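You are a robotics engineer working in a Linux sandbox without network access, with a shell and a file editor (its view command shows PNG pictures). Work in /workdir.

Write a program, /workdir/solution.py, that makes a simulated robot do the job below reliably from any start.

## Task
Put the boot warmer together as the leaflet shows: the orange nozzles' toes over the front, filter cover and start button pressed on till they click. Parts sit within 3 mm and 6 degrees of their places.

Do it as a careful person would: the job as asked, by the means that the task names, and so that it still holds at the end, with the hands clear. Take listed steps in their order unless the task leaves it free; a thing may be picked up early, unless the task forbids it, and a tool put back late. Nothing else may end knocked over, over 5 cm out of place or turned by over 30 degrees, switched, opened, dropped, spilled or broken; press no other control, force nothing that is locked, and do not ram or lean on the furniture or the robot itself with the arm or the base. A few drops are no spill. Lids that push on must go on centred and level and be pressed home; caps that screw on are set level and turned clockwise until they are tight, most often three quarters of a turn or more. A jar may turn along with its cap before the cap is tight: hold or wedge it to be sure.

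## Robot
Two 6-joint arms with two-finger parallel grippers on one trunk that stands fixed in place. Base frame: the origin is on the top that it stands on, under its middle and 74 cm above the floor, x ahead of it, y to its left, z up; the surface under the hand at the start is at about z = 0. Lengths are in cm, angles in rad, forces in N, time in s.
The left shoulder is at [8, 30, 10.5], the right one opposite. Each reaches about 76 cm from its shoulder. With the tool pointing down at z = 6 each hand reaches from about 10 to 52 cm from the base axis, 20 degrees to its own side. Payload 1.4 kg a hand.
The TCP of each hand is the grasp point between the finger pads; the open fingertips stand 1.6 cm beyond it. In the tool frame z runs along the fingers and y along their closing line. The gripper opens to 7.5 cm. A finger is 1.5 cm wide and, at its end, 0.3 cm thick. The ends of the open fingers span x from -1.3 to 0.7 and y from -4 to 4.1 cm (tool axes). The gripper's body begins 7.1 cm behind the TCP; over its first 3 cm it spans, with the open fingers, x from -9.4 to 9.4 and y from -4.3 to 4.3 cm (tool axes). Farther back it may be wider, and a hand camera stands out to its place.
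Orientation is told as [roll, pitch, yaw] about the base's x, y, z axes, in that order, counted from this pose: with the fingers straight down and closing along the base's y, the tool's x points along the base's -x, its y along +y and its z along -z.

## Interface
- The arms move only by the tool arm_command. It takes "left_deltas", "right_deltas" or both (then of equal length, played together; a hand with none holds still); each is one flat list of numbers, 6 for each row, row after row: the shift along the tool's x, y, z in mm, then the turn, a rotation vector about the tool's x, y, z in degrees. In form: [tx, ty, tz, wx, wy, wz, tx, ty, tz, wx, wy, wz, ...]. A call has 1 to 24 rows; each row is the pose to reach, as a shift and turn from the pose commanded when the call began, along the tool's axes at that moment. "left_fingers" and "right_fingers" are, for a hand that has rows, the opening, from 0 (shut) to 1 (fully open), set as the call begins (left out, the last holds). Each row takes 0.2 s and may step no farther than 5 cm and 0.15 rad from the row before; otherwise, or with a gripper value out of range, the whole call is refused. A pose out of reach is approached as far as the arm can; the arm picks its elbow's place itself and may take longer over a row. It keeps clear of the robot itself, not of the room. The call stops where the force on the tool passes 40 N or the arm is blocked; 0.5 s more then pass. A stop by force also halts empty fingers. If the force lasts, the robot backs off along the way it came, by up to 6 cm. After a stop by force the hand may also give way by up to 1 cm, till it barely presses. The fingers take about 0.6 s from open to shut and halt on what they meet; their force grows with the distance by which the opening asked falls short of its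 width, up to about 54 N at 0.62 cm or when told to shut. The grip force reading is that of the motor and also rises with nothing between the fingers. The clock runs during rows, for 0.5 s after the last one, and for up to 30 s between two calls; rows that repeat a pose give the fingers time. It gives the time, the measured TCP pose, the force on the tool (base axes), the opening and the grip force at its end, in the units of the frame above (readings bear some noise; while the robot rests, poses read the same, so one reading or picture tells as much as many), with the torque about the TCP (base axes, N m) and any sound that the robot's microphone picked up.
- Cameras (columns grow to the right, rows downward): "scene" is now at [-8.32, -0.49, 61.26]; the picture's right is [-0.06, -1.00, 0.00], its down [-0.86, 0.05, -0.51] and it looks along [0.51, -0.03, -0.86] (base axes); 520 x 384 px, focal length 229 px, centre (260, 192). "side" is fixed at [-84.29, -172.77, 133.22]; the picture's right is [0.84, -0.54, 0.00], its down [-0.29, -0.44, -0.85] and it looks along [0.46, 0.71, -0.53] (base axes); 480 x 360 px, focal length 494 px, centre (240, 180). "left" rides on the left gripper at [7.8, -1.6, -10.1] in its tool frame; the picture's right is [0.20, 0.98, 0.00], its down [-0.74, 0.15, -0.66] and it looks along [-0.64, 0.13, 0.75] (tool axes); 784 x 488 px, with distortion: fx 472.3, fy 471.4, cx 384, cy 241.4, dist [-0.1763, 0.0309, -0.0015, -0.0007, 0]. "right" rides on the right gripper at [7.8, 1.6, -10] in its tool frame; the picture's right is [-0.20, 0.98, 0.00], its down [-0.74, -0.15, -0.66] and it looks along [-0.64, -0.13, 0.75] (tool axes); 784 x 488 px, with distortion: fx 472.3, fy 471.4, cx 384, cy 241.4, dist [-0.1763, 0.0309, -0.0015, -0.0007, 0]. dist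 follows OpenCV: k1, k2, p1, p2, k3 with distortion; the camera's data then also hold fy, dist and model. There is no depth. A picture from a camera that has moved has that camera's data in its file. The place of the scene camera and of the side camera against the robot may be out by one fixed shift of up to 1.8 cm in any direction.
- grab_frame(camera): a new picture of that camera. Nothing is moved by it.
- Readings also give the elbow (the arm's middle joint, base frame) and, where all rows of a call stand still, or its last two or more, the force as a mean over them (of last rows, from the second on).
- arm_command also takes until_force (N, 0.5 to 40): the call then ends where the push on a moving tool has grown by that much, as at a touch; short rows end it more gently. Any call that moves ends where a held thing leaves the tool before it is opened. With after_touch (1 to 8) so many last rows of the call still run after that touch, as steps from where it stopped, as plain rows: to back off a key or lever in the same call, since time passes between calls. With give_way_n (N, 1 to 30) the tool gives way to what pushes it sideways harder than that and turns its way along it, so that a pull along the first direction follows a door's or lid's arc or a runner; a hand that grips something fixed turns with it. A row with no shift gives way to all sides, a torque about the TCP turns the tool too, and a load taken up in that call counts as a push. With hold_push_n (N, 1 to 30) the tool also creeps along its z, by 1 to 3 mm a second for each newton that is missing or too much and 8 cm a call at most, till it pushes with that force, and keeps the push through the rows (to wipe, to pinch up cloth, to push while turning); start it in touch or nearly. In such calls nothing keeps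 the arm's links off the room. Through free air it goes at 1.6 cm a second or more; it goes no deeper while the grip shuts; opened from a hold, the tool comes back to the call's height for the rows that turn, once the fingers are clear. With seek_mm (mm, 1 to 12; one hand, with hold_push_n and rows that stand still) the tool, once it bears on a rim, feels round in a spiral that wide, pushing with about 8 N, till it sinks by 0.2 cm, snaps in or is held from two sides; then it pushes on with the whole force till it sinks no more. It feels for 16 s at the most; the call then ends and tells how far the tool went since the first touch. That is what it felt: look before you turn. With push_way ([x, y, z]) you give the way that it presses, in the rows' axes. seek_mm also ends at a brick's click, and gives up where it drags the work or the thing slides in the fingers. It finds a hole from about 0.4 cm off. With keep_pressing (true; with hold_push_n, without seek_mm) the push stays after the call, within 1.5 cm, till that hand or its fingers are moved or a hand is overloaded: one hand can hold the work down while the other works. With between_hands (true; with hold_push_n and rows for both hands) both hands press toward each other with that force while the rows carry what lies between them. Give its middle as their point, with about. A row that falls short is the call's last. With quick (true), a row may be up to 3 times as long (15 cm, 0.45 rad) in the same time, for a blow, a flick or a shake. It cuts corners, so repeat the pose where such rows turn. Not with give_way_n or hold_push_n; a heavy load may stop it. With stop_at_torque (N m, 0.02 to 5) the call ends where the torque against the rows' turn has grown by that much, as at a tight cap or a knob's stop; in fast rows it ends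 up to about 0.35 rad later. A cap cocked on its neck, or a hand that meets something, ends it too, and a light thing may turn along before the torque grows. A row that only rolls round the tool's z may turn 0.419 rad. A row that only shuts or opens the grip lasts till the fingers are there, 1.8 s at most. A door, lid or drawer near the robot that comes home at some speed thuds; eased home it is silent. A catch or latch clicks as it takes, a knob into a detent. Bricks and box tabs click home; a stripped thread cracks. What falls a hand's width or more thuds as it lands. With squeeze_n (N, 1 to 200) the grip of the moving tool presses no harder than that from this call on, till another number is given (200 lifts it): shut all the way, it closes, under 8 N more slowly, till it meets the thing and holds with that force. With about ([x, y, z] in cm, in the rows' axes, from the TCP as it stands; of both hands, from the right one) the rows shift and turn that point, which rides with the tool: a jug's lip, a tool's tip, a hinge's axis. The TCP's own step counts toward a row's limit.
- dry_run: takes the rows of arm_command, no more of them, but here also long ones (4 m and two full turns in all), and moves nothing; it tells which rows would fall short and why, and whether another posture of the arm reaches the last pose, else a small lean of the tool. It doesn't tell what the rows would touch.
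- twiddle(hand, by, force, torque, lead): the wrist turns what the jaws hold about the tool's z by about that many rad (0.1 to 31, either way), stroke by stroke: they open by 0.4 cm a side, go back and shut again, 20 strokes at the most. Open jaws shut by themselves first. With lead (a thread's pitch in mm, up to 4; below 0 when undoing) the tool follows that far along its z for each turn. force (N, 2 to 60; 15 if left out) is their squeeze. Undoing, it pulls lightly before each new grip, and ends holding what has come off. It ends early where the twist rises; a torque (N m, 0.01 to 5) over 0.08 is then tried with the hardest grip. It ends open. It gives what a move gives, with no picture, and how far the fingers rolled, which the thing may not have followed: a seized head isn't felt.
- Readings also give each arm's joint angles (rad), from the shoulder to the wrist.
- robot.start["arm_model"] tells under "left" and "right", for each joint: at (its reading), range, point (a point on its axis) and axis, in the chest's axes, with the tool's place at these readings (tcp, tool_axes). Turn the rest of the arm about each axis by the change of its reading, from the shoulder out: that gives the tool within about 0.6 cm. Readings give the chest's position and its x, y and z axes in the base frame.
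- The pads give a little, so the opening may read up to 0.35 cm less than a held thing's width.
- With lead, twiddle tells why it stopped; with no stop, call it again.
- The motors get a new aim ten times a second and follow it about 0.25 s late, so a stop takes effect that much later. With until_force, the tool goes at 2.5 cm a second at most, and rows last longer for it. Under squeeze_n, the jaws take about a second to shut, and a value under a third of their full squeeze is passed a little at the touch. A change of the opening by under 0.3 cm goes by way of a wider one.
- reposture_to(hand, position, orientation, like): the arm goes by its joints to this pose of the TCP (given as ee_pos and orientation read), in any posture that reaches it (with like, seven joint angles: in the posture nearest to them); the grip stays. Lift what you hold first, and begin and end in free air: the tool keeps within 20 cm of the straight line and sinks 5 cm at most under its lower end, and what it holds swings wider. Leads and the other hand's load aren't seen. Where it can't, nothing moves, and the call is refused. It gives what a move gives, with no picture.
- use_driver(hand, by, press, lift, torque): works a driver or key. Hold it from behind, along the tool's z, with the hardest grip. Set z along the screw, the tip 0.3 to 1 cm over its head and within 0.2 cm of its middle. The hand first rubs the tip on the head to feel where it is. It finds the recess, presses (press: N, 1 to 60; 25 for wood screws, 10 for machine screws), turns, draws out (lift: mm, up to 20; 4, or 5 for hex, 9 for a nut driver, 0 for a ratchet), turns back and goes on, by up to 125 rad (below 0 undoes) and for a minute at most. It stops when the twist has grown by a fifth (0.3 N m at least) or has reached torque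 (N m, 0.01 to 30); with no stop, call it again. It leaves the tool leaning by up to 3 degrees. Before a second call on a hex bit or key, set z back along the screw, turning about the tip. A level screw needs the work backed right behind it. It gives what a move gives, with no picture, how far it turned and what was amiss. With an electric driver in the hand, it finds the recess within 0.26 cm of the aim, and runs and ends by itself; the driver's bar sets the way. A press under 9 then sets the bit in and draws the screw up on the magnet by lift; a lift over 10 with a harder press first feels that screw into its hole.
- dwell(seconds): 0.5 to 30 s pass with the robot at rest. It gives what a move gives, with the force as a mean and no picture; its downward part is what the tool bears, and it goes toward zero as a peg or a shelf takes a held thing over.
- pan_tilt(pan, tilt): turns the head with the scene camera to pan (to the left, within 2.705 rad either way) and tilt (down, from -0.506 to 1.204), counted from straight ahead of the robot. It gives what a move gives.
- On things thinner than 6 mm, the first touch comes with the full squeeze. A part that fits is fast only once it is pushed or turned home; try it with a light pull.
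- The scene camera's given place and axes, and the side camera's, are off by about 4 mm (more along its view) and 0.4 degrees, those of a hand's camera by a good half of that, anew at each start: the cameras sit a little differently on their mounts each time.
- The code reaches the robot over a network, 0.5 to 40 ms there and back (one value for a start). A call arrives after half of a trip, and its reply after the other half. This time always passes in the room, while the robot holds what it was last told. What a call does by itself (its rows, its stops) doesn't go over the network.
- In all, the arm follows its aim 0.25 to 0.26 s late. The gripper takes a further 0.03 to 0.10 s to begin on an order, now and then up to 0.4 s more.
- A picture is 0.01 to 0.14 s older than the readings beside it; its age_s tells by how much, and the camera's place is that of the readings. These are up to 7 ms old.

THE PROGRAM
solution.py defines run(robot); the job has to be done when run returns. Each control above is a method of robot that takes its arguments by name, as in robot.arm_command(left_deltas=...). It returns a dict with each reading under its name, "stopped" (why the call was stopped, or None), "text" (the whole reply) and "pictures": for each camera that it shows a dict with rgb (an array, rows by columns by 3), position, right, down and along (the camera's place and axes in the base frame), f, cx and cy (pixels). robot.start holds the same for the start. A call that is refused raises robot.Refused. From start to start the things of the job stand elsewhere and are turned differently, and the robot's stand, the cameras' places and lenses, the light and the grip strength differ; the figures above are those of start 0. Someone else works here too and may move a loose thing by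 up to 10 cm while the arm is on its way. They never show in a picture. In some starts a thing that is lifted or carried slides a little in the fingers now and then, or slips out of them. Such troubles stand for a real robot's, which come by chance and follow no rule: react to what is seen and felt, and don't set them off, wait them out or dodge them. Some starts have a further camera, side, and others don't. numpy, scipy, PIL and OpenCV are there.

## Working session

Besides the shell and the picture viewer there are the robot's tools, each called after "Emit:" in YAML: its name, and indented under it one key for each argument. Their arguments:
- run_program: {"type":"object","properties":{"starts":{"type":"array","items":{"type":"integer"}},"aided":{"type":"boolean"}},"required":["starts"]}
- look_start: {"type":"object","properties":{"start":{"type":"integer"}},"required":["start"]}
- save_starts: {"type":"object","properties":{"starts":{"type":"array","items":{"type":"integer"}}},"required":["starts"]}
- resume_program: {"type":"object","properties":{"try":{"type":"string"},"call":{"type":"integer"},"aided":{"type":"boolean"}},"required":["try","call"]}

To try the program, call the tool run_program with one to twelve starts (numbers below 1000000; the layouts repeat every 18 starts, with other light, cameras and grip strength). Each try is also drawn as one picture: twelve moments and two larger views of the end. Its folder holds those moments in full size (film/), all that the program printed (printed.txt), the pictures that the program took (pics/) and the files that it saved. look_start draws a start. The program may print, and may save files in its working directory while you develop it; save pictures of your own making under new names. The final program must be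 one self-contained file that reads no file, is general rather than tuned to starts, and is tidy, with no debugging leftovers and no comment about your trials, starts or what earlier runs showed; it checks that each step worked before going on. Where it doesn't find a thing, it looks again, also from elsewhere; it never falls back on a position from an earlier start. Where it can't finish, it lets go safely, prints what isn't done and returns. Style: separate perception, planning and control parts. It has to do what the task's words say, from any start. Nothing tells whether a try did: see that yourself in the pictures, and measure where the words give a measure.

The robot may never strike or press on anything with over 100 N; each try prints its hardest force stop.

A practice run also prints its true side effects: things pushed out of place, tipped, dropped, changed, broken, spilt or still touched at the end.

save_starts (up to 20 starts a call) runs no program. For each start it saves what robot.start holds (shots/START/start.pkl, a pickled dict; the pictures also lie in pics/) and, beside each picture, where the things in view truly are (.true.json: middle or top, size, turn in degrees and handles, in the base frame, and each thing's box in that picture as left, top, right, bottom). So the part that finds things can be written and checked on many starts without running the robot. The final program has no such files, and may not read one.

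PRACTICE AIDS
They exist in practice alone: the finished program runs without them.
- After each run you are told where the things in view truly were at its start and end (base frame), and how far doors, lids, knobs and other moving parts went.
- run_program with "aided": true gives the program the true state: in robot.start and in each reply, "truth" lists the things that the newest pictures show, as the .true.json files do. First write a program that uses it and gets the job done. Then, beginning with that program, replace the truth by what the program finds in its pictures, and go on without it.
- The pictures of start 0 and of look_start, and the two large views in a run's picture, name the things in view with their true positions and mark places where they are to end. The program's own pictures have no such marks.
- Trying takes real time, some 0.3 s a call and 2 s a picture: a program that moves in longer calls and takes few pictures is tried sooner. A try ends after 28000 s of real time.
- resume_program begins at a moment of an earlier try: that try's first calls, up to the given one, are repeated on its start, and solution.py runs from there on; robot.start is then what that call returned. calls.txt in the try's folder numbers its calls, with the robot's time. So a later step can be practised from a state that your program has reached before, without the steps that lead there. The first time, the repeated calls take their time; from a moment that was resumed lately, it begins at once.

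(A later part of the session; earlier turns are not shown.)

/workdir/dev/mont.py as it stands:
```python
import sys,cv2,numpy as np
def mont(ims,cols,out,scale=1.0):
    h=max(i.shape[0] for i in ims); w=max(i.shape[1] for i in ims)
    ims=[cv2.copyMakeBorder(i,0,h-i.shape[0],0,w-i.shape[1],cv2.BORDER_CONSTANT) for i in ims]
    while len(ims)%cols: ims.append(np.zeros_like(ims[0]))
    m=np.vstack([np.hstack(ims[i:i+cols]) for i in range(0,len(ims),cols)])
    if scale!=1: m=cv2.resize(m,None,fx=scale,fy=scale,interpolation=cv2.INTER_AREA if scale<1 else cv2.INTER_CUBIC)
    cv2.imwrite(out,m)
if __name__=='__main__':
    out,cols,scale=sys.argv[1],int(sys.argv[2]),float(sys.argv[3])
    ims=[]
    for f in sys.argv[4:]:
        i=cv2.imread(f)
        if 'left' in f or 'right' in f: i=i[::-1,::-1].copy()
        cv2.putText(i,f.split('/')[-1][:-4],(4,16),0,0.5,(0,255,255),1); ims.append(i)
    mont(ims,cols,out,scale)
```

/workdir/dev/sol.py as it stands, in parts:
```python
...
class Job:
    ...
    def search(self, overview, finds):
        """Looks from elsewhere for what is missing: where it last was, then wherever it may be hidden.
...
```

Emit:
run_program:
  starts: [146,157,158,159,160,161]
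  aided: true

```text
start 146: the program ran to its end; ended at 924 s after 576 calls; force stops 0; side effects: none; picture: runs/023_start146/film.png
truly, at the start (base frame, cm): boot warmer base middle [16.3, 1.2, 3.6], turned -85.0 degrees; drip pan middle [35.0, 1.0, 0.8], turned 84.0 degrees; long grey tube middle [46.9, 5.9, 5.2], turned -43.0 degrees; long grey tube middle [20.4, 24.0, 5.2], turned 67.0 degrees; long grey tube middle [20.7, -20.1, 5.2], turned 155.0 degrees; long grey tube middle [40.5, -52.1, 5.2], turned -28.0 degrees; short black tube middle [36.8, 40.9, 3.7], turned 125.0 degrees; orange boot nozzle middle [29.5, 23.4, 3.2], turned -83.0 degrees; teal glove nozzle middle [37.7, 33.0, 3.4], turned 122.0 degrees; short black tube middle [55.8, -32.8, 3.7], turned 13.0 degrees; orange boot nozzle middle [37.9, -32.5, 3.2], turned -76.0 degrees; teal glove nozzle middle [40.2, -20.8, 3.4], turned -115.0 degrees; air filter middle [30.1, -32.0, 1.6], turned -81.0 degrees; cedar cartridge middle [25.6, -41.8, 1.6], turned 73.0 degrees; filter cover middle [34.9, -42.4, 1.9], turned -87.0 degrees; start button middle [22.4, 32.2, 0.9], turned -85.0 degrees
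truly, at the end (base frame, cm): boot warmer base middle [16.3, 1.2, 3.6], turned -85.0 degrees; drip pan middle [20.4, 1.5, 5.8], turned -85.0 degrees; long grey tube middle [19.6, 12.3, 10.6], turned -74.0 degrees; long grey tube middle [21.3, -9.2, 10.6], turned -12.0 degrees; long grey tube middle [20.2, 5.2, 10.6], turned -168.0 degrees; long grey tube middle [20.9, -2.0, 10.6], turned 64.0 degrees; short black tube middle [19.5, 12.4, 17.6], turned 45.0 degrees; orange boot nozzle middle [18.2, 12.3, 22.6], turned -83.0 degrees; teal glove nozzle middle [20.2, 5.1, 17.3], turned 67.0 degrees; short black tube middle [21.3, -9.3, 17.6], turned 68.0 degrees; orange boot nozzle middle [19.9, -9.4, 22.6], turned -86.0 degrees; teal glove nozzle middle [20.8, -2.1, 17.3], turned -73.0 degrees; air filter middle [10.7, 9.9, 6.6], turned -37.0 degrees; cedar cartridge middle [11.1, 5.4, 6.6], turned 173.0 degrees; filter cover middle [10.9, 7.8, 6.9], turned 95.0 degrees; start button middle [12.1, -8.7, 5.9], turned 156.0 degrees
FAULT hover drip pan.
Setback: fault injected.
The drip pan has fallen.
FAULT lift air filter.
Setback: fault injected.
The air filter has fallen.
Setback: the air filter does not go in.
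The boot warmer is put together.

start 157: the program ran to its end; ended at 863 s after 516 calls; force stops 0; side effects: none; picture: runs/023_start157/film.png
truly, at the start (base frame, cm): boot warmer base middle [30.8, -4.4, 3.6], turned -90.0 degrees; drip pan middle [19.9, 17.7, 0.8], turned 0.0 degrees; long grey tube middle [41.6, 37.1, 5.2], turned 133.0 degrees; long grey tube middle [28.7, 40.9, 5.2], turned 74.0 degrees; long grey tube middle [44.4, -12.3, 5.2], turned 164.0 degrees; long grey tube middle [9.3, -6.1, 5.2], turned -50.0 degrees; short black tube middle [39.3, 19.2, 3.7], turned -120.0 degrees; orange boot nozzle middle [22.5, 24.6, 3.2], turned -94.0 degrees; teal glove nozzle middle [35.4, 26.9, 3.4], turned -86.0 degrees; short black tube middle [4.2, -16.1, 3.7], turned -73.0 degrees; orange boot nozzle middle [38.4, -29.0, 3.2], turned 105.0 degrees; teal glove nozzle middle [27.7, -23.9, 3.4], turned 97.0 degrees; air filter middle [14.8, -15.9, 1.6], turned -109.0 degrees; cedar cartridge middle [25.8, -38.1, 1.6], turned -52.0 degrees; filter cover middle [16.4, -46.3, 1.9], turned 83.0 degrees; start button middle [29.6, 26.5, 0.9], turned -13.0 degrees
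truly, at the end (base frame, cm): boot warmer base middle [30.8, -4.4, 3.6], turned -90.0 degrees; drip pan middle [34.9, -4.5, 5.8], turned 90.0 degrees; long grey tube middle [35.0, 6.3, 10.6], turned 53.0 degrees; long grey tube middle [35.0, -8.0, 10.6], turned -27.0 degrees; long grey tube middle [35.0, -15.2, 10.6], turned 167.0 degrees; long grey tube middle [35.1, -0.8, 10.6], turned -91.0 degrees; short black tube middle [35.0, -15.1, 17.6], turned -120.0 degrees; orange boot nozzle middle [33.7, -15.1, 22.6], turned -90.0 degrees; teal glove nozzle middle [35.0, -8.0, 17.3], turned -120.0 degrees; short black tube middle [35.0, 6.4, 17.6], turned -116.0 degrees; orange boot nozzle middle [33.7, 6.5, 22.6], turned -91.0 degrees; teal glove nozzle middle [35.0, -0.7, 17.3], turned 110.0 degrees; air filter middle [26.1, 4.7, 6.6], turned -47.0 degrees; cedar cartridge middle [26.1, 0.4, 6.6], turned 28.0 degrees; filter cover middle [26.0, 2.6, 6.9], turned -90.0 degrees; start button middle [25.8, -13.9, 5.9], turned -76.0 degrees
FAULT lift drip pan.
Setback: fault injected.
The drip pan has fallen.
FAULT hover drip pan.
Setback: fault injected.
The drip pan has fallen.
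The boot warmer is put together.

start 158: the program ran to its end; ended at 883 s after 559 calls; force stops 0; side effects: none; picture: runs/023_start158/film.png
truly, at the start (base frame, cm): boot warmer base middle [23.3, -6.6, 3.6], turned 167.0 degrees; drip pan middle [32.7, 11.5, 0.8], turned -5.0 degrees; long grey tube middle [46.6, 21.6, 5.2], turned -53.0 degrees; long grey tube middle [22.2, 35.9, 5.2], turned 2.0 degrees; long grey tube middle [28.3, -24.0, 5.2], turned -43.0 degrees; long grey tube middle [46.2, -52.3, 5.2], turned -112.0 degrees; short black tube middle [39.2, 19.9, 3.7], turned 107.0 degrees; orange boot nozzle middle [25.5, 20.8, 3.2], turned -94.0 degrees; teal glove nozzle middle [36.8, 29.5, 3.4], turned 20.0 degrees; short black tube middle [39.5, -26.5, 3.7], turned 127.0 degrees; orange boot nozzle middle [31.6, -36.7, 3.2], turned -96.0 degrees; teal glove nozzle middle [30.5, -30.5, 3.4], turned -84.0 degrees; air filter middle [13.0, -23.9, 1.6], turned -72.0 degrees; cedar cartridge middle [40.3, -44.6, 1.6], turned -40.0 degrees; filter cover middle [25.3, -48.8, 1.9], turned 67.0 degrees; start button middle [11.8, 17.1, 0.9], turned -93.0 degrees
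truly, at the end (base frame, cm): boot warmer base middle [23.3, -6.6, 3.6], turned 167.0 degrees; drip pan middle [15.4, -9.0, 5.8], turned -13.0 degrees; long grey tube middle [18.9, -9.9, 10.6], turned -140.0 degrees; long grey tube middle [11.9, -8.3, 10.6], turned -128.0 degrees; long grey tube middle [25.9, -11.5, 10.6], turned -38.0 degrees; long grey tube middle [32.9, -13.2, 10.2], turned -43.0 degrees; short black tube middle [11.8, -8.3, 17.6], turned 60.0 degrees; orange boot nozzle middle [25.0, 30.8, 2.0], turned -32.0 degrees; teal glove nozzle middle [26.0, -11.5, 17.3], turned -34.0 degrees; short black tube middle [32.9, -13.2, 17.2], turned 113.0 degrees; orange boot nozzle middle [12.1, -7.1, 22.6], turned 167.0 degrees; teal glove nozzle middle [18.9, -9.9, 17.3], turned -113.0 degrees; air filter middle [33.3, -4.0, 6.6], turned 87.0 degrees; cedar cartridge middle [29.0, -3.0, 6.6], turned 47.0 degrees; filter cover middle [31.2, -3.5, 6.9], turned -13.0 degrees; start button middle [15.2, 0.4, 5.9], turned -144.0 degrees
FAULT lift drip pan.
Setback: fault injected.
The drip pan has fallen.
Setback: the drip pan has moved.
FAULT lift filter cover.
Setback: fault injected.
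The filter cover has fallen.
Setback: the teal nozzle seems not to have stayed in its place.
The boot warmer is put together.

start 159: the program ran to its end; ended at 783 s after 485 calls; force stops 0; side effects: none; picture: runs/023_start159/film.png
truly, at the start (base frame, cm): boot warmer base middle [34.8, -14.0, 3.6], turned -89.0 degrees; drip pan middle [45.4, 18.5, 0.8], turned 98.0 degrees; long grey tube middle [49.7, -2.0, 5.2], turned 104.0 degrees; long grey tube middle [20.1, -6.4, 5.2], turned 103.0 degrees; long grey tube middle [43.8, -38.7, 5.2], turned -156.0 degrees; long grey tube middle [20.8, -33.9, 5.2], turned -147.0 degrees; short black tube middle [14.6, 18.6, 3.7], turned -135.0 degrees; orange boot nozzle middle [14.1, 9.1, 3.2], turned -122.0 degrees; teal glove nozzle middle [22.5, 17.0, 3.4], turned -144.0 degrees; short black tube middle [56.3, -41.7, 3.7], turned 18.0 degrees; orange boot nozzle middle [34.2, -42.7, 3.2], turned 124.0 degrees; teal glove nozzle middle [35.4, -33.9, 3.4], turned -91.0 degrees; air filter middle [16.6, -23.9, 1.6], turned -80.0 degrees; cedar cartridge middle [10.9, -42.5, 1.6], turned 77.0 degrees; filter cover middle [31.1, -57.0, 1.9], turned 126.0 degrees; start button middle [35.9, 17.9, 0.9], turned 36.0 degrees
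truly, at the end (base frame, cm): boot warmer base middle [34.8, -14.0, 3.6], turned -89.0 degrees; drip pan middle [39.0, -13.9, 5.8], turned 91.0 degrees; long grey tube middle [39.1, -17.5, 10.6], turned 76.0 degrees; long grey tube middle [39.3, -24.7, 10.6], turned 65.0 degrees; long grey tube middle [38.8, -3.1, 10.6], turned -143.0 degrees; long grey tube middle [39.0, -10.4, 10.6], turned -104.0 degrees; short black tube middle [38.8, -3.1, 17.6], turned -135.0 degrees; orange boot nozzle middle [38.1, -24.8, 22.6], turned -89.0 degrees; teal glove nozzle middle [39.1, -17.5, 17.3], turned 143.0 degrees; short black tube middle [39.3, -24.7, 17.6], turned 27.0 degrees; orange boot nozzle middle [37.6, -3.1, 22.6], turned -89.0 degrees; teal glove nozzle middle [39.0, -10.3, 17.3], turned -59.0 degrees; air filter middle [29.8, -5.1, 6.6], turned -22.0 degrees; filter cover middle [29.9, -7.1, 6.9], turned -89.0 degrees; start button middle [30.1, -23.6, 5.9], turned -13.0 degrees
Setback: the air filter has moved.
FAULT lift grey tube.
Setback: the right arm cannot reach that far.
The grey tube has fallen.
FAULT lift teal nozzle.
Setback: fault injected.
The teal nozzle has fallen.
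Setback: the teal nozzle has moved.
The boot warmer is put together.

start 160: the program ran to its end; ended at 2718 s after 1753 calls; force stops 0; side effects: none; picture: runs/023_start160/film.png
truly, at the start (base frame, cm): boot warmer base middle [39.1, -23.1, 3.6], turned -86.0 degrees; drip pan middle [37.8, -3.1, 0.8], turned 0.0 degrees; long grey tube middle [46.0, 7.8, 5.2], turned -54.0 degrees; long grey tube middle [52.7, 19.3, 5.2], turned 24.0 degrees; long grey tube middle [48.8, -50.2, 5.2], turned 95.0 degrees; long grey tube middle [14.4, -33.1, 5.2], turned 85.0 degrees; short black tube middle [7.8, -9.3, 3.7], turned 59.0 degrees; orange boot nozzle middle [28.9, 5.3, 3.2], turned 152.0 degrees; teal glove nozzle middle [37.1, 12.7, 3.4], turned -71.0 degrees; short black tube middle [11.7, -47.1, 3.7], turned -78.0 degrees; orange boot nozzle middle [29.2, -53.1, 3.2], turned -78.0 degrees; teal glove nozzle middle [36.6, -43.8, 3.4], turned -89.0 degrees; air filter middle [19.8, -45.1, 1.6], turned 9.0 degrees; cedar cartridge middle [25.2, -60.4, 1.6], turned -38.0 degrees; filter cover middle [41.5, -58.9, 1.9], turned -25.0 degrees; start button middle [36.3, 19.6, 0.9], turned -53.0 degrees
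truly, at the end (base frame, cm): boot warmer base middle [39.1, -23.1, 3.6], turned -86.0 degrees; drip pan middle [43.2, -22.7, 5.8], turned 93.0 degrees; long grey tube middle [46.0, 7.8, 5.2], turned -54.0 degrees; long grey tube middle [52.7, 19.3, 5.2], turned 24.0 degrees; long grey tube middle [48.8, -50.2, 5.2], turned 95.0 degrees; long grey tube middle [14.4, -33.1, 5.2], turned 85.0 degrees; short black tube middle [7.8, -9.3, 3.7], turned 59.0 degrees; orange boot nozzle middle [28.9, 5.3, 3.2], turned 152.0 degrees; teal glove nozzle middle [37.1, 12.7, 3.4], turned -71.0 degrees; short black tube middle [11.7, -47.1, 3.7], turned -78.0 degrees; orange boot nozzle middle [29.2, -53.1, 3.2], turned -76.0 degrees; teal glove nozzle middle [36.6, -43.8, 3.4], turned -89.0 degrees; air filter middle [33.7, -14.4, 6.6], turned 90.0 degrees; cedar cartridge middle [33.9, -18.8, 6.6], turned 48.0 degrees; filter cover middle [41.5, -58.9, 1.9], turned -25.0 degrees; start button middle [17.9, 9.1, 0.9], turned 128.0 degrees
FAULT hover start button.
Setback: fault injected.
The start button has fallen.
Setback: the start button does not go in.
Setback: the start button does not go in.
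Setback: the start button does not go in.
Setback: the start button does not go in.
Setback: the start button does not go in.
Setback: the start button does not go in.
Setback: the start button does not go in.
Cannot go on: there were too many setbacks.
Not done: start button, filter cover, grey tube, grey tube, grey tube, grey tube, teal nozzle, teal nozzle, black tube, black tube, orange nozzle, orange nozzle.

start 161: the program ran to its end; ended at 931 s after 647 calls; force stops 0; side effects: none; picture: runs/023_start161/film.png
truly, at the start (base frame, cm): boot warmer base middle [28.9, -15.4, 3.6], turned 176.0 degrees; drip pan middle [27.2, 8.2, 0.8], turned 9.0 degrees; long grey tube middle [38.8, 21.4, 5.2], turned 1.0 degrees; long grey tube middle [9.0, 7.6, 5.2], turned 13.0 degrees; long grey tube middle [35.1, -44.6, 5.2], turned 110.0 degrees; long grey tube middle [49.3, -27.4, 5.2], turned 75.0 degrees; short black tube middle [56.6, 26.5, 3.7], turned 136.0 degrees; orange boot nozzle middle [22.1, 20.0, 3.2], turned 157.0 degrees; teal glove nozzle middle [41.0, 32.0, 3.4], turned -87.0 degrees; short black tube middle [51.2, -52.8, 3.7], turned 149.0 degrees; orange boot nozzle middle [41.8, -36.8, 3.2], turned -92.0 degrees; teal glove nozzle middle [36.7, -30.2, 3.4], turned -109.0 degrees; air filter middle [27.9, -35.2, 1.6], turned -116.0 degrees; cedar cartridge middle [43.1, -53.6, 1.6], turned 99.0 degrees; filter cover middle [25.1, -51.2, 1.9], turned 170.0 degrees; start button middle [32.5, 26.9, 0.9], turned -54.0 degrees
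truly, at the end (base frame, cm): boot warmer base middle [28.9, -15.4, 3.6], turned 176.0 degrees; drip pan middle [28.7, -19.5, 5.8], turned -4.0 degrees; long grey tube middle [25.1, -19.4, 10.6], turned -58.0 degrees; long grey tube middle [39.3, -20.3, 10.6], turned -64.0 degrees; long grey tube middle [32.2, -19.8, 10.6], turned 165.0 degrees; long grey tube middle [17.9, -18.9, 10.6], turned 41.0 degrees; short black tube middle [17.9, -18.9, 17.6], turned 55.0 degrees; orange boot nozzle middle [17.9, -17.6, 22.6], turned 176.0 degrees; teal glove nozzle middle [32.2, -19.8, 17.3], turned -152.0 degrees; short black tube middle [39.3, -20.2, 17.6], turned 154.0 degrees; orange boot nozzle middle [39.4, -19.0, 22.6], turned 177.0 degrees; teal glove nozzle middle [25.0, -19.3, 17.3], turned -60.0 degrees; air filter middle [38.4, -11.1, 6.6], turned -85.0 degrees; cedar cartridge middle [33.9, -10.9, 6.6], turned 137.0 degrees; filter cover middle [36.2, -11.1, 6.9], turned 176.0 degrees; start button middle [19.8, -9.8, 5.9], turned -143.0 degrees
FAULT lift drip pan.
Setback: the right arm cannot reach that far.
Setback: the start button does not go in.
FAULT hover grey tube.
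Setback: fault injected.
The grey tube has fallen.
The boot warmer is put together.
```

```bash
cd /workdir; L=runs/023_start158/log.txt; awk '/FAULT/{f=1} f' $L | grep -v " n[0-9]* \[" | grep -v CHECKP | head -32 | sed -E 's/ (grey|black|teal|orang|cedar|air|butto|cover):[0-9./*?]+//g' | cut -c1-190; echo ...; tail -75 $L | grep -v " n[0-9]* \[" | sed -E 's/ (grey|teal|cedar|air|butto|cover):[0-9./*?]+//g' | cut -c1-250
```

```text
FAULT lift drip pan up 3.6 tilt 16
SETBACK fault injected
#37 LOOK 9 scene base:0.91/1.0 pan:0.87/1.0? | err base[ 0.11 -0.01 -0.15]t0/0.0
TRANSFER drip pan right at [31.8 11.5 -0. ] -> slot [ 22.5 -10.7   5. ] lean 0 tilt 20 wide 7.5 cost 0.7 real 84s
#39 LOOK 10 right base:0.86/0.3 pan:0.97/0.6 | err base[ 0.11 -0.02 -0.15]t0/0.0
#41 LOOK 11 right pan:0.82/0.6* base:0.86/0.2 | err base[ 0.11 -0.02 -0.15]t0/0.0 pan[ 7.26 -0.66 -0.02]t0/0.0
SETBACK the drip pan has moved
#43 LOOK 12 scene base:0.91/1.0 pan:0.66/1.0 | err base[ 0.11 -0.02 -0.15]t0/0.0 pan[ 7.27 -0.66 -0.02]t0/0.0
TRANSFER drip pan right at [34.3 10.6 -0. ] -> slot [ 22.5 -10.7   5. ] lean 0 tilt 10 wide 7.5 cost 1.9 real 98s
#46 LOOK 13 right pan:0.88/0.6 base:0.92/0.1 | err base[ 0.13 -0.03 -0.15]t0/0.0 pan[ 7.32 -0.63 -0.02]t0/0.0
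#48 LOOK 14 right pan:0.89/0.6 base:0.81/0.0 | err base[ 0.13 -0.03 -0.15]t0/0.0 pan[ 7.32 -0.67 -0.03]t0/0.1
#55 LOOK 15 right pan:0.87/0.4 base:0.86/0.1 | err base[ 0.13 -0.03 -0.15]t0/0.0 pan[ 7.27 -0.6  -0.04]t1/0.6
#57 LOOK 16 right pan:0.85/0.4 base:0.86/0.2 | err base[ 0.15  0.   -0.14]t0/0.1 pan[ 7.07 -1.58 -0.13]t1/0.8
#59 LOOK 17 right pan:0.83/0.4 base:0.84/0.2 | err base[ 0.14  0.01 -0.14]t0/0.0 pan[ 7.1  -1.58 -0.  ]t1/0.2
#69 LOOK 18 right pan:0.83/0.4 base:0.91/0.2 | err base[ 0.15  0.01 -0.14]t0/0.1 pan[ 7.08 -1.55 -0.12]t1/1.1
#70 LOOK 19 left base:0.87/0.7 pan:0.59/0.8 | err base[ 0.13  0.01 -0.14]t0/0.0 pan[ 7.07 -1.55 -0.1 ]t1/0.9
#72 LOOK 20 right pan:0.84/0.4 base:0.92/0.2 | err base[ 0.13  0.01 -0.14]t0/0.0 pan[ 7.06 -1.62 -0.08]t0/0.2
#73 LOOK 21 left base:0.88/0.6 pan:0.61/0.8 | err base[ 0.13  0.02 -0.14]t0/0.0 pan[ 7.05 -1.62 -0.05]t0/0.3
#77 LOOK 22 right base:0.81/0.3 pan:0.93/0.2* | err base[ 0.11 -0.   -0.14]t0/0.0 pan[ 6.49 -1.33 -0.85]t0/3.4
#78 LOOK 23 left base:0.85/0.7 pan:0.48/0.3 | err base[ 0.11  0.01 -0.13]t0/0.0 pan[ 6.49 -1.31 -0.85]t0/3.4
  misfit drip pan 0.72 -0.85 3.4
#81 LOOK 24 right pan:0.83/0.4* base:0.88/0.2 | err base[ 0.13  0.06 -0.13]t0/0.0 pan[ 7.05 -1.49 -0.08]t1/0.8
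#82 LOOK 25 left base:0.90/0.9 pan:0.59/0.8 | err base[ 0.12  0.06 -0.13]t0/0.0 pan[ 7.05 -1.51 -0.03]t1/0.9
#84 LOOK 26 right pan:0.83/0.4 base:0.91/0.2 | err base[ 0.12  0.06 -0.13]t0/0.0 pan[ 7.06 -1.49 -0.02]t0/0.2
#85 LOOK 27 left base:0.88/0.6 pan:0.63/0.8 | err base[ 0.13  0.07 -0.13]t0/0.0 pan[ 7.07 -1.49  0.  ]t0/0.2
#90 LOOK 28 right base:0.82/0.3 pan:0.92/0.2* | err base[ 0.1   0.05 -0.13]t0/0.0 pan[ 6.45 -1.25 -0.83]t1/3.3
#91 LOOK 29 left base:0.86/0.7 pan:0.44/0.3 | err base[ 0.11  0.07 -0.13]t0/0.1 pan[ 6.46 -1.24 -0.83]t1/3.3
  misfit drip pan 0.76 -0.83 3.3
#94 LOOK 30 right pan:0.82/0.4* base:0.87/0.2 | err base[ 0.14  0.09 -0.13]t0/0.1 pan[ 7.11 -1.46 -0.05]t0/0.5
#95 LOOK 31 left base:0.89/0.9 pan:0.66/0.8* | err base[ 0.14  0.11 -0.13]t0/0.1 pan[ 5.84 -1.27  0.02]t0/0.7
#97 LOOK 32 right pan:0.81/0.4* base:0.91/0.2 | err base[ 0.15  0.1  -0.13]t0/0.1 pan[ 7.17 -1.31 -0.06]t0/0.3
#98 LOOK 33 left base:0.87/0.6 pan:0.61/0.8 | err base[ 0.14  0.12 -0.13]t0/0.1 pan[ 7.19 -1.32 -0.03]t0/0.2
...
#505 LOOK 168 right orang:0.92/0.7 | err base[ 0.04  0.03 -0.13]t0/0.1 pan[ 6.96 -1.57 -0.04]t0/0.3 orang[ 0.09 -0.49 -0.09]t1/1.3
#507 LOOK 169 right orang:0.82/0.7 | err base[ 0.04  0.03 -0.13]t0/0.1 pan[ 6.96 -1.57 -0.04]t0/0.3 orang[ 0.17 -0.65 -0.16]t1/0.4
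#509 LOOK 170 right orang:0.81/0.7 | err base[ 0.04  0.03 -0.13]t0/0.1 pan[ 6.96 -1.57 -0.04]t0/0.3 orang[ 0.13 -0.61 -0.14]t1/0.4
#513 LOOK 171 right orang:0.75/0.7 | err base[ 0.04  0.03 -0.13]t0/0.1 pan[ 6.96 -1.57 -0.04]t0/0.3 orang[ 0.08 -0.49 -0.45]t1/1.0
  misfit orange nozzle 0.38 1.09 1.1
#516 LOOK 172 right orang:0.56/0.8 | err base[ 0.35 -0.27 -0.13]t0/0.1 pan[ 7.27 -1.87 -0.04]t0/0.3 orang[  8.52 -43.13  20.33]t93/1.6
  misfit orange nozzle 0.17 -0.26 3.3
CHECKPOINT 516
#518 LOOK 173 scene base:0.94/0.3 pan:0.78/0.7 black:0.78/1.0 orang:0.63/1.0 black:0.92/0.4 orang:0.94/1.0 | err base[ 0.13 -0.04 -0.13]t0/0.1 pan[ 7.05 -1.64 -0.04]t0/0.3 orang[  8.39 -42.99  20.34]t93/1.7
  misfit orange nozzle 0.28 -0.26 3.5
  misfit orange nozzle 0.28 -0.26 3.5
  misfit grey tube 0.12 -0.38 0.1
  misfit grey tube 0.12 -0.38 0.1
TRANSFER orange nozzle right at [ 32.9 -36.9  -0. ] -> table [28.1 12.6  0. ] lean 0 tilt 20 wide 5.7 cost 4.0 real 1105s
#520 LOOK 174 right orang:0.86/0.8 | err base[ 0.13 -0.04 -0.13]t0/0.1 pan[ 7.05 -1.64 -0.04]t0/0.3 orang[  8.39 -42.99  20.34]t93/1.7
#522 LOOK 175 right orang:0.93/1.0 | err base[ 0.13 -0.04 -0.13]t0/0.1 pan[ 7.05 -1.64 -0.04]t0/0.3 orang[  8.39 -42.99  20.34]t93/1.7
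#526 LOOK 176 right orang:0.86/0.8 | err base[ 0.13 -0.04 -0.13]t0/0.1 pan[ 7.05 -1.64 -0.04]t0/0.3 orang[  8.39 -42.99  20.34]t93/1.7 orang[-0.12  0.15 -0.01]t0/1.4
#529 LOOK 177 right base:0.89/0.1 orang:0.83/0.8 | err base[ 0.12 -0.04 -0.13]t0/0.1 pan[ 7.05 -1.63 -0.04]t0/0.3 orang[  1.7  -18.99   4.92]t93/0.2 orang[0.1  0.01 0.02]t1/0.2
#535 LOOK 178 right base:0.78/0.1 orang:0.89/1.0 | err base[ 0.14 -0.05 -0.14]t0/0.1 pan[ 7.06 -1.65 -0.04]t0/0.3 orang[  2.16 -18.63   1.17]t93/0.1
CHECKPOINT 535
#537 LOOK 179 scene base:0.96/0.3 pan:0.77/0.7 black:0.81/1.0 orang:0.63/1.0 black:0.90/0.4 orang:0.82/1.0 | err base[ 0.11 -0.03 -0.14]t0/0.1 pan[ 7.03 -1.63 -0.04]t0/0.3 orang[  2.14 -18.62   1.17]t93/0.1
  misfit orange nozzle 0.29 -0.26 3.4
  misfit orange nozzle 0.29 -0.26 3.4
  misfit grey tube 0.12 -0.38 0.1
  misfit grey tube 0.12 -0.38 0.1
TRANSFER orange nozzle left at [28.2 12.8  0. ] -> slot [11.9 -8.2 19.8] lean 0 tilt 40 wide 5.7 cost 0.9 real 1153s
#539 LOOK 180 left base:0.98/0.0 orang:0.82/0.8 | err base[ 0.1  -0.03 -0.14]t0/0.1 pan[ 7.03 -1.63 -0.04]t0/0.3 orang[  2.01 -18.78   1.17]t93/0.1
#541 LOOK 181 left orang:0.87/1.0 | err base[ 0.1  -0.03 -0.14]t0/0.1 pan[ 7.03 -1.63 -0.04]t0/0.3 orang[  2.08 -18.73   1.17]t93/0.1
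#545 LOOK 182 left orang:0.80/0.8 | err base[ 0.1  -0.03 -0.14]t0/0.1 pan[ 7.03 -1.63 -0.04]t0/0.3 orang[  2.02 -18.51   4.35]t93/1.1 orang[ 0.02 -0.01 -0.05]t0/1.1
#547 LOOK 183 left orang:0.76/0.8 black:0.71/0.3 | err base[ 0.08 -0.02 -0.14]t0/0.1 pan[ 7.   -1.62 -0.04]t0/0.3 orang[-12.66 -37.5   25.02]t93/0.4 orang[0.04 0.2  0.12]t1/0.4
#550 LOOK 184 left orang:0.74/0.8 black:0.58/0.2 | err base[ 0.06  0.02 -0.14]t0/0.1 pan[ 6.97 -1.58 -0.04]t0/0.3 orang[-13.02 -37.92  23.07]t93/0.3 orang[0.08 0.18 0.07]t1/0.3
#554 LOOK 185 left orang:0.76/0.8 black:0.79/0.2 | err base[ 0.04  0.02 -0.14]t0/0.1 pan[ 6.98 -1.58 -0.04]t0/0.3 orang[-12.86 -37.78  20.95]t93/0.3 orang[ 0.14  0.12 -0.05]t1/0.3
  misfit orange nozzle 0.06 0.35 0.8
#557 LOOK 186 left orang:0.91/0.8 orang:0.35/0.4 black:0.99/0.3 | err base[ 0.2   0.01 -0.14]t0/0.1 pan[ 7.09 -1.58 -0.04]t0/0.3 orang[-12.72 -37.73  20.64]t93/0.2
CHECKPOINT 557
#559 LOOK 187 scene base:0.96/0.3 pan:0.72/0.6 orang:0.92/1.0 black:0.88/0.3 orang:0.66/1.0 black:0.88/0.4 | err base[ 0.08 -0.03 -0.14]t0/0.1 pan[ 6.98 -1.62 -0.04]t0/0.3 orang[-12.83 -37.76  20.65]t93/0.3
  misfit orange nozzle 0.29 -0.27 3.4
  misfit orange nozzle 0.29 -0.27 3.4
  misfit grey tube 0.12 -0.38 0.1
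  misfit grey tube 0.12 -0.38 0.1
```

```bash
cd /workdir; cat > dev/t_ins.py <<'E'
import sys,re,numpy as np
NM={'drip pan':'pan','air filter':'air','cedar cartridge':'cedar','start button':'butto','filter cover':'cover','grey tube':'grey','black tube':'black','teal nozzle':'teal','orange nozzle':'orang'}
rows=[]
for r in sys.argv[1:]:
    T=open(r+'/log.txt').read().split('TRANSFER ')[1:]
    for t in T:
        L=t.split('CHECKPOINT')[0].split('\n'); k=' '.join(L[0].split()[:2])
        if '-> slot' not in L[0] or 'FAULT' in t.split('CHECKPOINT')[0]: continue
        hand=L[0].split()[2]; mi=[i for i,l in enumerate(L) if 'misfit' in l]
        looks=[l for l in L if ' LOOK ' in l and l.split()[3]==hand]
        if len(looks)<7 or not mi: continue
        x=looks[4]; e=re.findall(r'(\w+)\[([^\]]*)\]',x.split('|')[1]) if '|' in x else []
        v=lambda s:np.array(s.split(),float)
        eb=[v(b) for a,b in e if a=='base']; ep=sorted([v(b) for a,b in e if a==NM[k]],key=np.linalg.norm)
        if not eb or not ep: continue
        d=ep[0]-eb[0]; m=L[mi[0]].split()[-3:]
        rows.append((np.hypot(*d[:2]),d[2],k,r[-12:],len(looks),m,' '.join(x.split('|')[0].split()[4:])[:110],re.search(r'tilt (\d+)',L[0])[1]))
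for k in NM:
    R=[r for r in rows if r[2]==k]; a=np.array([r[0] for r in R]); h=np.array([float(r[5][1]) for r in R]); z=np.array([r[1] for r in R])
    print(f'{k:16s} n{len(R)} lat med {np.median(a):.2f} p90 {np.percentile(a,90):.2f} max {a.max():.2f} | z {z.mean():.2f}+-{z.std():.2f} | height med {np.median(h):.2f} p90 {np.percentile(h,90):.2f} max {h.max():.2f} | retries {sum(r[4]>7 for r in R)}')
for r in sorted(rows,key=lambda r:-r[0])[:16]: print(f'{r[0]:.2f} {r[1]:.2f}',*r[2:])
E
python3 dev/t_ins.py runs/016* runs/018* runs/019* runs/022* runs/023_start1{46,57,59,61}
```

```text
drip pan         n10 lat med 0.07 p90 0.13 max 0.14 | z 0.11+-0.07 | height med 0.06 p90 0.16 max 0.23 | retries 1
air filter       n17 lat med 0.19 p90 0.26 max 0.28 | z 0.02+-0.06 | height med 0.32 p90 0.53 max 0.62 | retries 8
cedar cartridge  n15 lat med 0.13 p90 0.23 max 0.31 | z 0.07+-0.11 | height med 0.44 p90 0.57 max 0.62 | retries 4
start button     n14 lat med 0.09 p90 0.17 max 0.20 | z 0.16+-0.05 | height med 0.21 p90 0.36 max 0.42 | retries 6
filter cover     n12 lat med 0.07 p90 0.11 max 0.11 | z 0.15+-0.03 | height med 0.34 p90 0.55 max 0.60 | retries 1
grey tube        n50 lat med 0.11 p90 0.19 max 0.28 | z 0.19+-0.05 | height med 0.32 p90 0.52 max 0.62 | retries 4
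black tube       n21 lat med 0.08 p90 0.15 max 0.16 | z 0.15+-0.03 | height med 0.31 p90 0.60 max 0.68 | retries 0
teal nozzle      n22 lat med 0.05 p90 0.12 max 0.19 | z 0.17+-0.03 | height med 0.33 p90 0.53 max 0.63 | retries 1
orange nozzle    n19 lat med 0.10 p90 0.34 max 0.41 | z 0.18+-0.08 | height med 0.30 p90 0.39 max 0.60 | retries 4
0.41 0.38 orange nozzle 023_start159 9 ['0.07', '0.18', '0.4'] orang:0.77/0.9 black:0.67/0.3 60
0.36 0.15 orange nozzle 016_start130 8 ['0.10', '0.11', '0.2'] orang:0.78/0.9 black:0.62/0.1 50
0.34 0.01 orange nozzle 023_start157 7 ['0.23', '0.60', '0.7'] orang:0.76/0.9 black:0.46/0.1 60
0.31 0.10 cedar cartridge 019_start149 7 ['0.19', '0.62', '2.3'] base:0.84/0.4 pan:0.95/0.6 grey:0.95/0.6 cedar:0.86/0.6 black:0.96/1.0 40
0.29 0.32 orange nozzle 022_start150 7 ['0.08', '0.34', '2.5'] orang:0.79/0.8 40
0.28 0.14 grey tube 018_start139 9 ['0.65', '0.04', '1.8'] base:0.98/0.1 pan:0.86/0.2 grey:0.85/0.7 grey:0.67/0.7 grey:0.94/0.2 teal:0.96/0.7 butto:0.94/1.0 30
0.28 0.01 air filter 022_start155 7 ['0.14', '0.62', '0.5'] base:0.72/0.3 pan:0.97/0.3 air:0.79/0.6 orang:0.90/0.8 cedar:0.94/0.6 black:0.97/1.0 teal:0.98/0.8 butto:1.00/ 20
0.26 -0.02 air filter 023_start161 13 ['0.10', '0.17', '1.4'] base:0.87/0.3 pan:0.92/0.3 grey:0.94/0.4 air:0.81/0.6 black:0.97/1.0 20
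0.26 0.10 air filter 019_start146 7 ['0.24', '0.48', '3.5'] base:0.84/0.3 pan:0.91/0.4 air:0.86/0.6 cedar:0.93/0.6 orang:0.91/0.6 butto:1.00/0.3 20
0.26 0.01 air filter 023_start146 7 ['0.03', '0.27', '2.9'] base:0.73/0.5 pan:0.88/0.7 air:0.79/0.6 grey:0.93/1.0 grey:0.78/0.7 cover:0.90/0.7 grey:0.74/0.7 30
0.25 0.17 orange nozzle 019_start149 7 ['0.09', '0.52', '0.0'] orang:0.74/0.8 black:0.60/0.1 teal:0.99/0.2 teal:0.98/0.1 60
0.25 0.27 grey tube 022_start156 7 ['0.09', '0.40', '0.1'] base:0.92/0.1 pan:0.91/0.2 grey:0.72/0.7 grey:0.91/1.0 grey:0.90/0.6 black:0.84/0.4 30
0.25 -0.09 air filter 016_start131 8 ['0.08', '0.14', '0.0'] base:0.88/0.5 pan:0.89/0.7 grey:0.79/0.7 grey:0.98/0.2 air:0.80/0.6 black:0.97/0.6 orang:0.94/1.0 teal:1.00/0. 20
0.24 0.03 air filter 019_start144 7 ['0.23', '0.27', '3.3'] base:0.79/0.2 pan:0.75/0.2 air:0.76/0.6 cedar:0.96/0.6 grey:0.95/1.0 teal:1.00/1.0 20
0.23 0.00 cedar cartridge 019_start146 7 ['0.09', '0.49', '0.6'] base:0.89/0.3 pan:0.92/0.4 grey:0.88/0.2 cedar:0.89/0.5 orang:0.91/0.3 butto:1.00/0.3 20
0.23 -0.09 cedar cartridge 023_start157 7 ['0.13', '0.47', '3.7'] base:0.81/0.4 pan:0.97/0.4 cedar:0.88/0.5 air:0.82/0.2 orang:0.88/1.0 black:0.94/0.6 grey:0.92/0.9 butto:1.00/ 10
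```

```bash
cd /workdir; for r in runs/01[5-9]* runs/02*; do grep -H -B3 "drip pan has moved" $r/log.txt | grep LOOK | sed -E 's/ (grey|black|teal|orang|cedar|air|butto|cover):[0-9./*?]+//g' | cut -c1-170; done; echo; grep -h " LOOK " runs/01[689]*/log.txt runs/02*/log.txt | grep -oE "pan:[0-9.]+/(0\.[4-9]|1\.0)" | cut -c5-7 | sort | uniq -c | tr '\n' ' '; python3 dev/mont.py v/a.jpg 2 0.55 runs/023_start158/ov/01{0,1}.jpg runs/023_start158/ov/17{1,3}.jpg
```

```text
runs/018_start127/log.txt-#26 LOOK 8 left base:0.73/0.1 pan:0.98/0.4* | err base[-0.03  0.21 -0.14]t0/0.1
runs/021_start153/log.txt-#28 LOOK 8 left pan:0.99/0.6* base:0.89/0.2 | err base[ 0.06  0.07 -0.15]t0/0.0 pan[-2.65 -0.04 -0.04]t0/0.2
runs/021_start153/log.txt-#30 LOOK 9 left pan:0.97/0.7* base:0.74/0.1 | err base[ 0.05  0.1  -0.15]t0/0.0
runs/022_start156/log.txt-#58 LOOK 19 left pan:0.97/0.6 base:0.76/0.2 | err base[ 0.03 -0.03 -0.14]t0/0.1
runs/022_start156/log.txt-#60 LOOK 20 left pan:0.89/0.7* base:0.86/0.1 | err base[ 0.03 -0.01 -0.14]t0/0.1
runs/023_start158/log.txt-#39 LOOK 10 right base:0.86/0.3 pan:0.97/0.6 | err base[ 0.11 -0.02 -0.15]t0/0.0
runs/023_start158/log.txt-#41 LOOK 11 right pan:0.82/0.6* base:0.86/0.2 | err base[ 0.11 -0.02 -0.15]t0/0.0 pan[ 7.26 -0.66 -0.02]t0/0.0

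      1 0.3       3 0.4      10 0.5      29 0.6     178 0.7     611 0.8    1190 0.9 grep: runs/017_start132/log.txt: No such file or directory
grep: runs/017_start133/log.txt: No such file or directory
```

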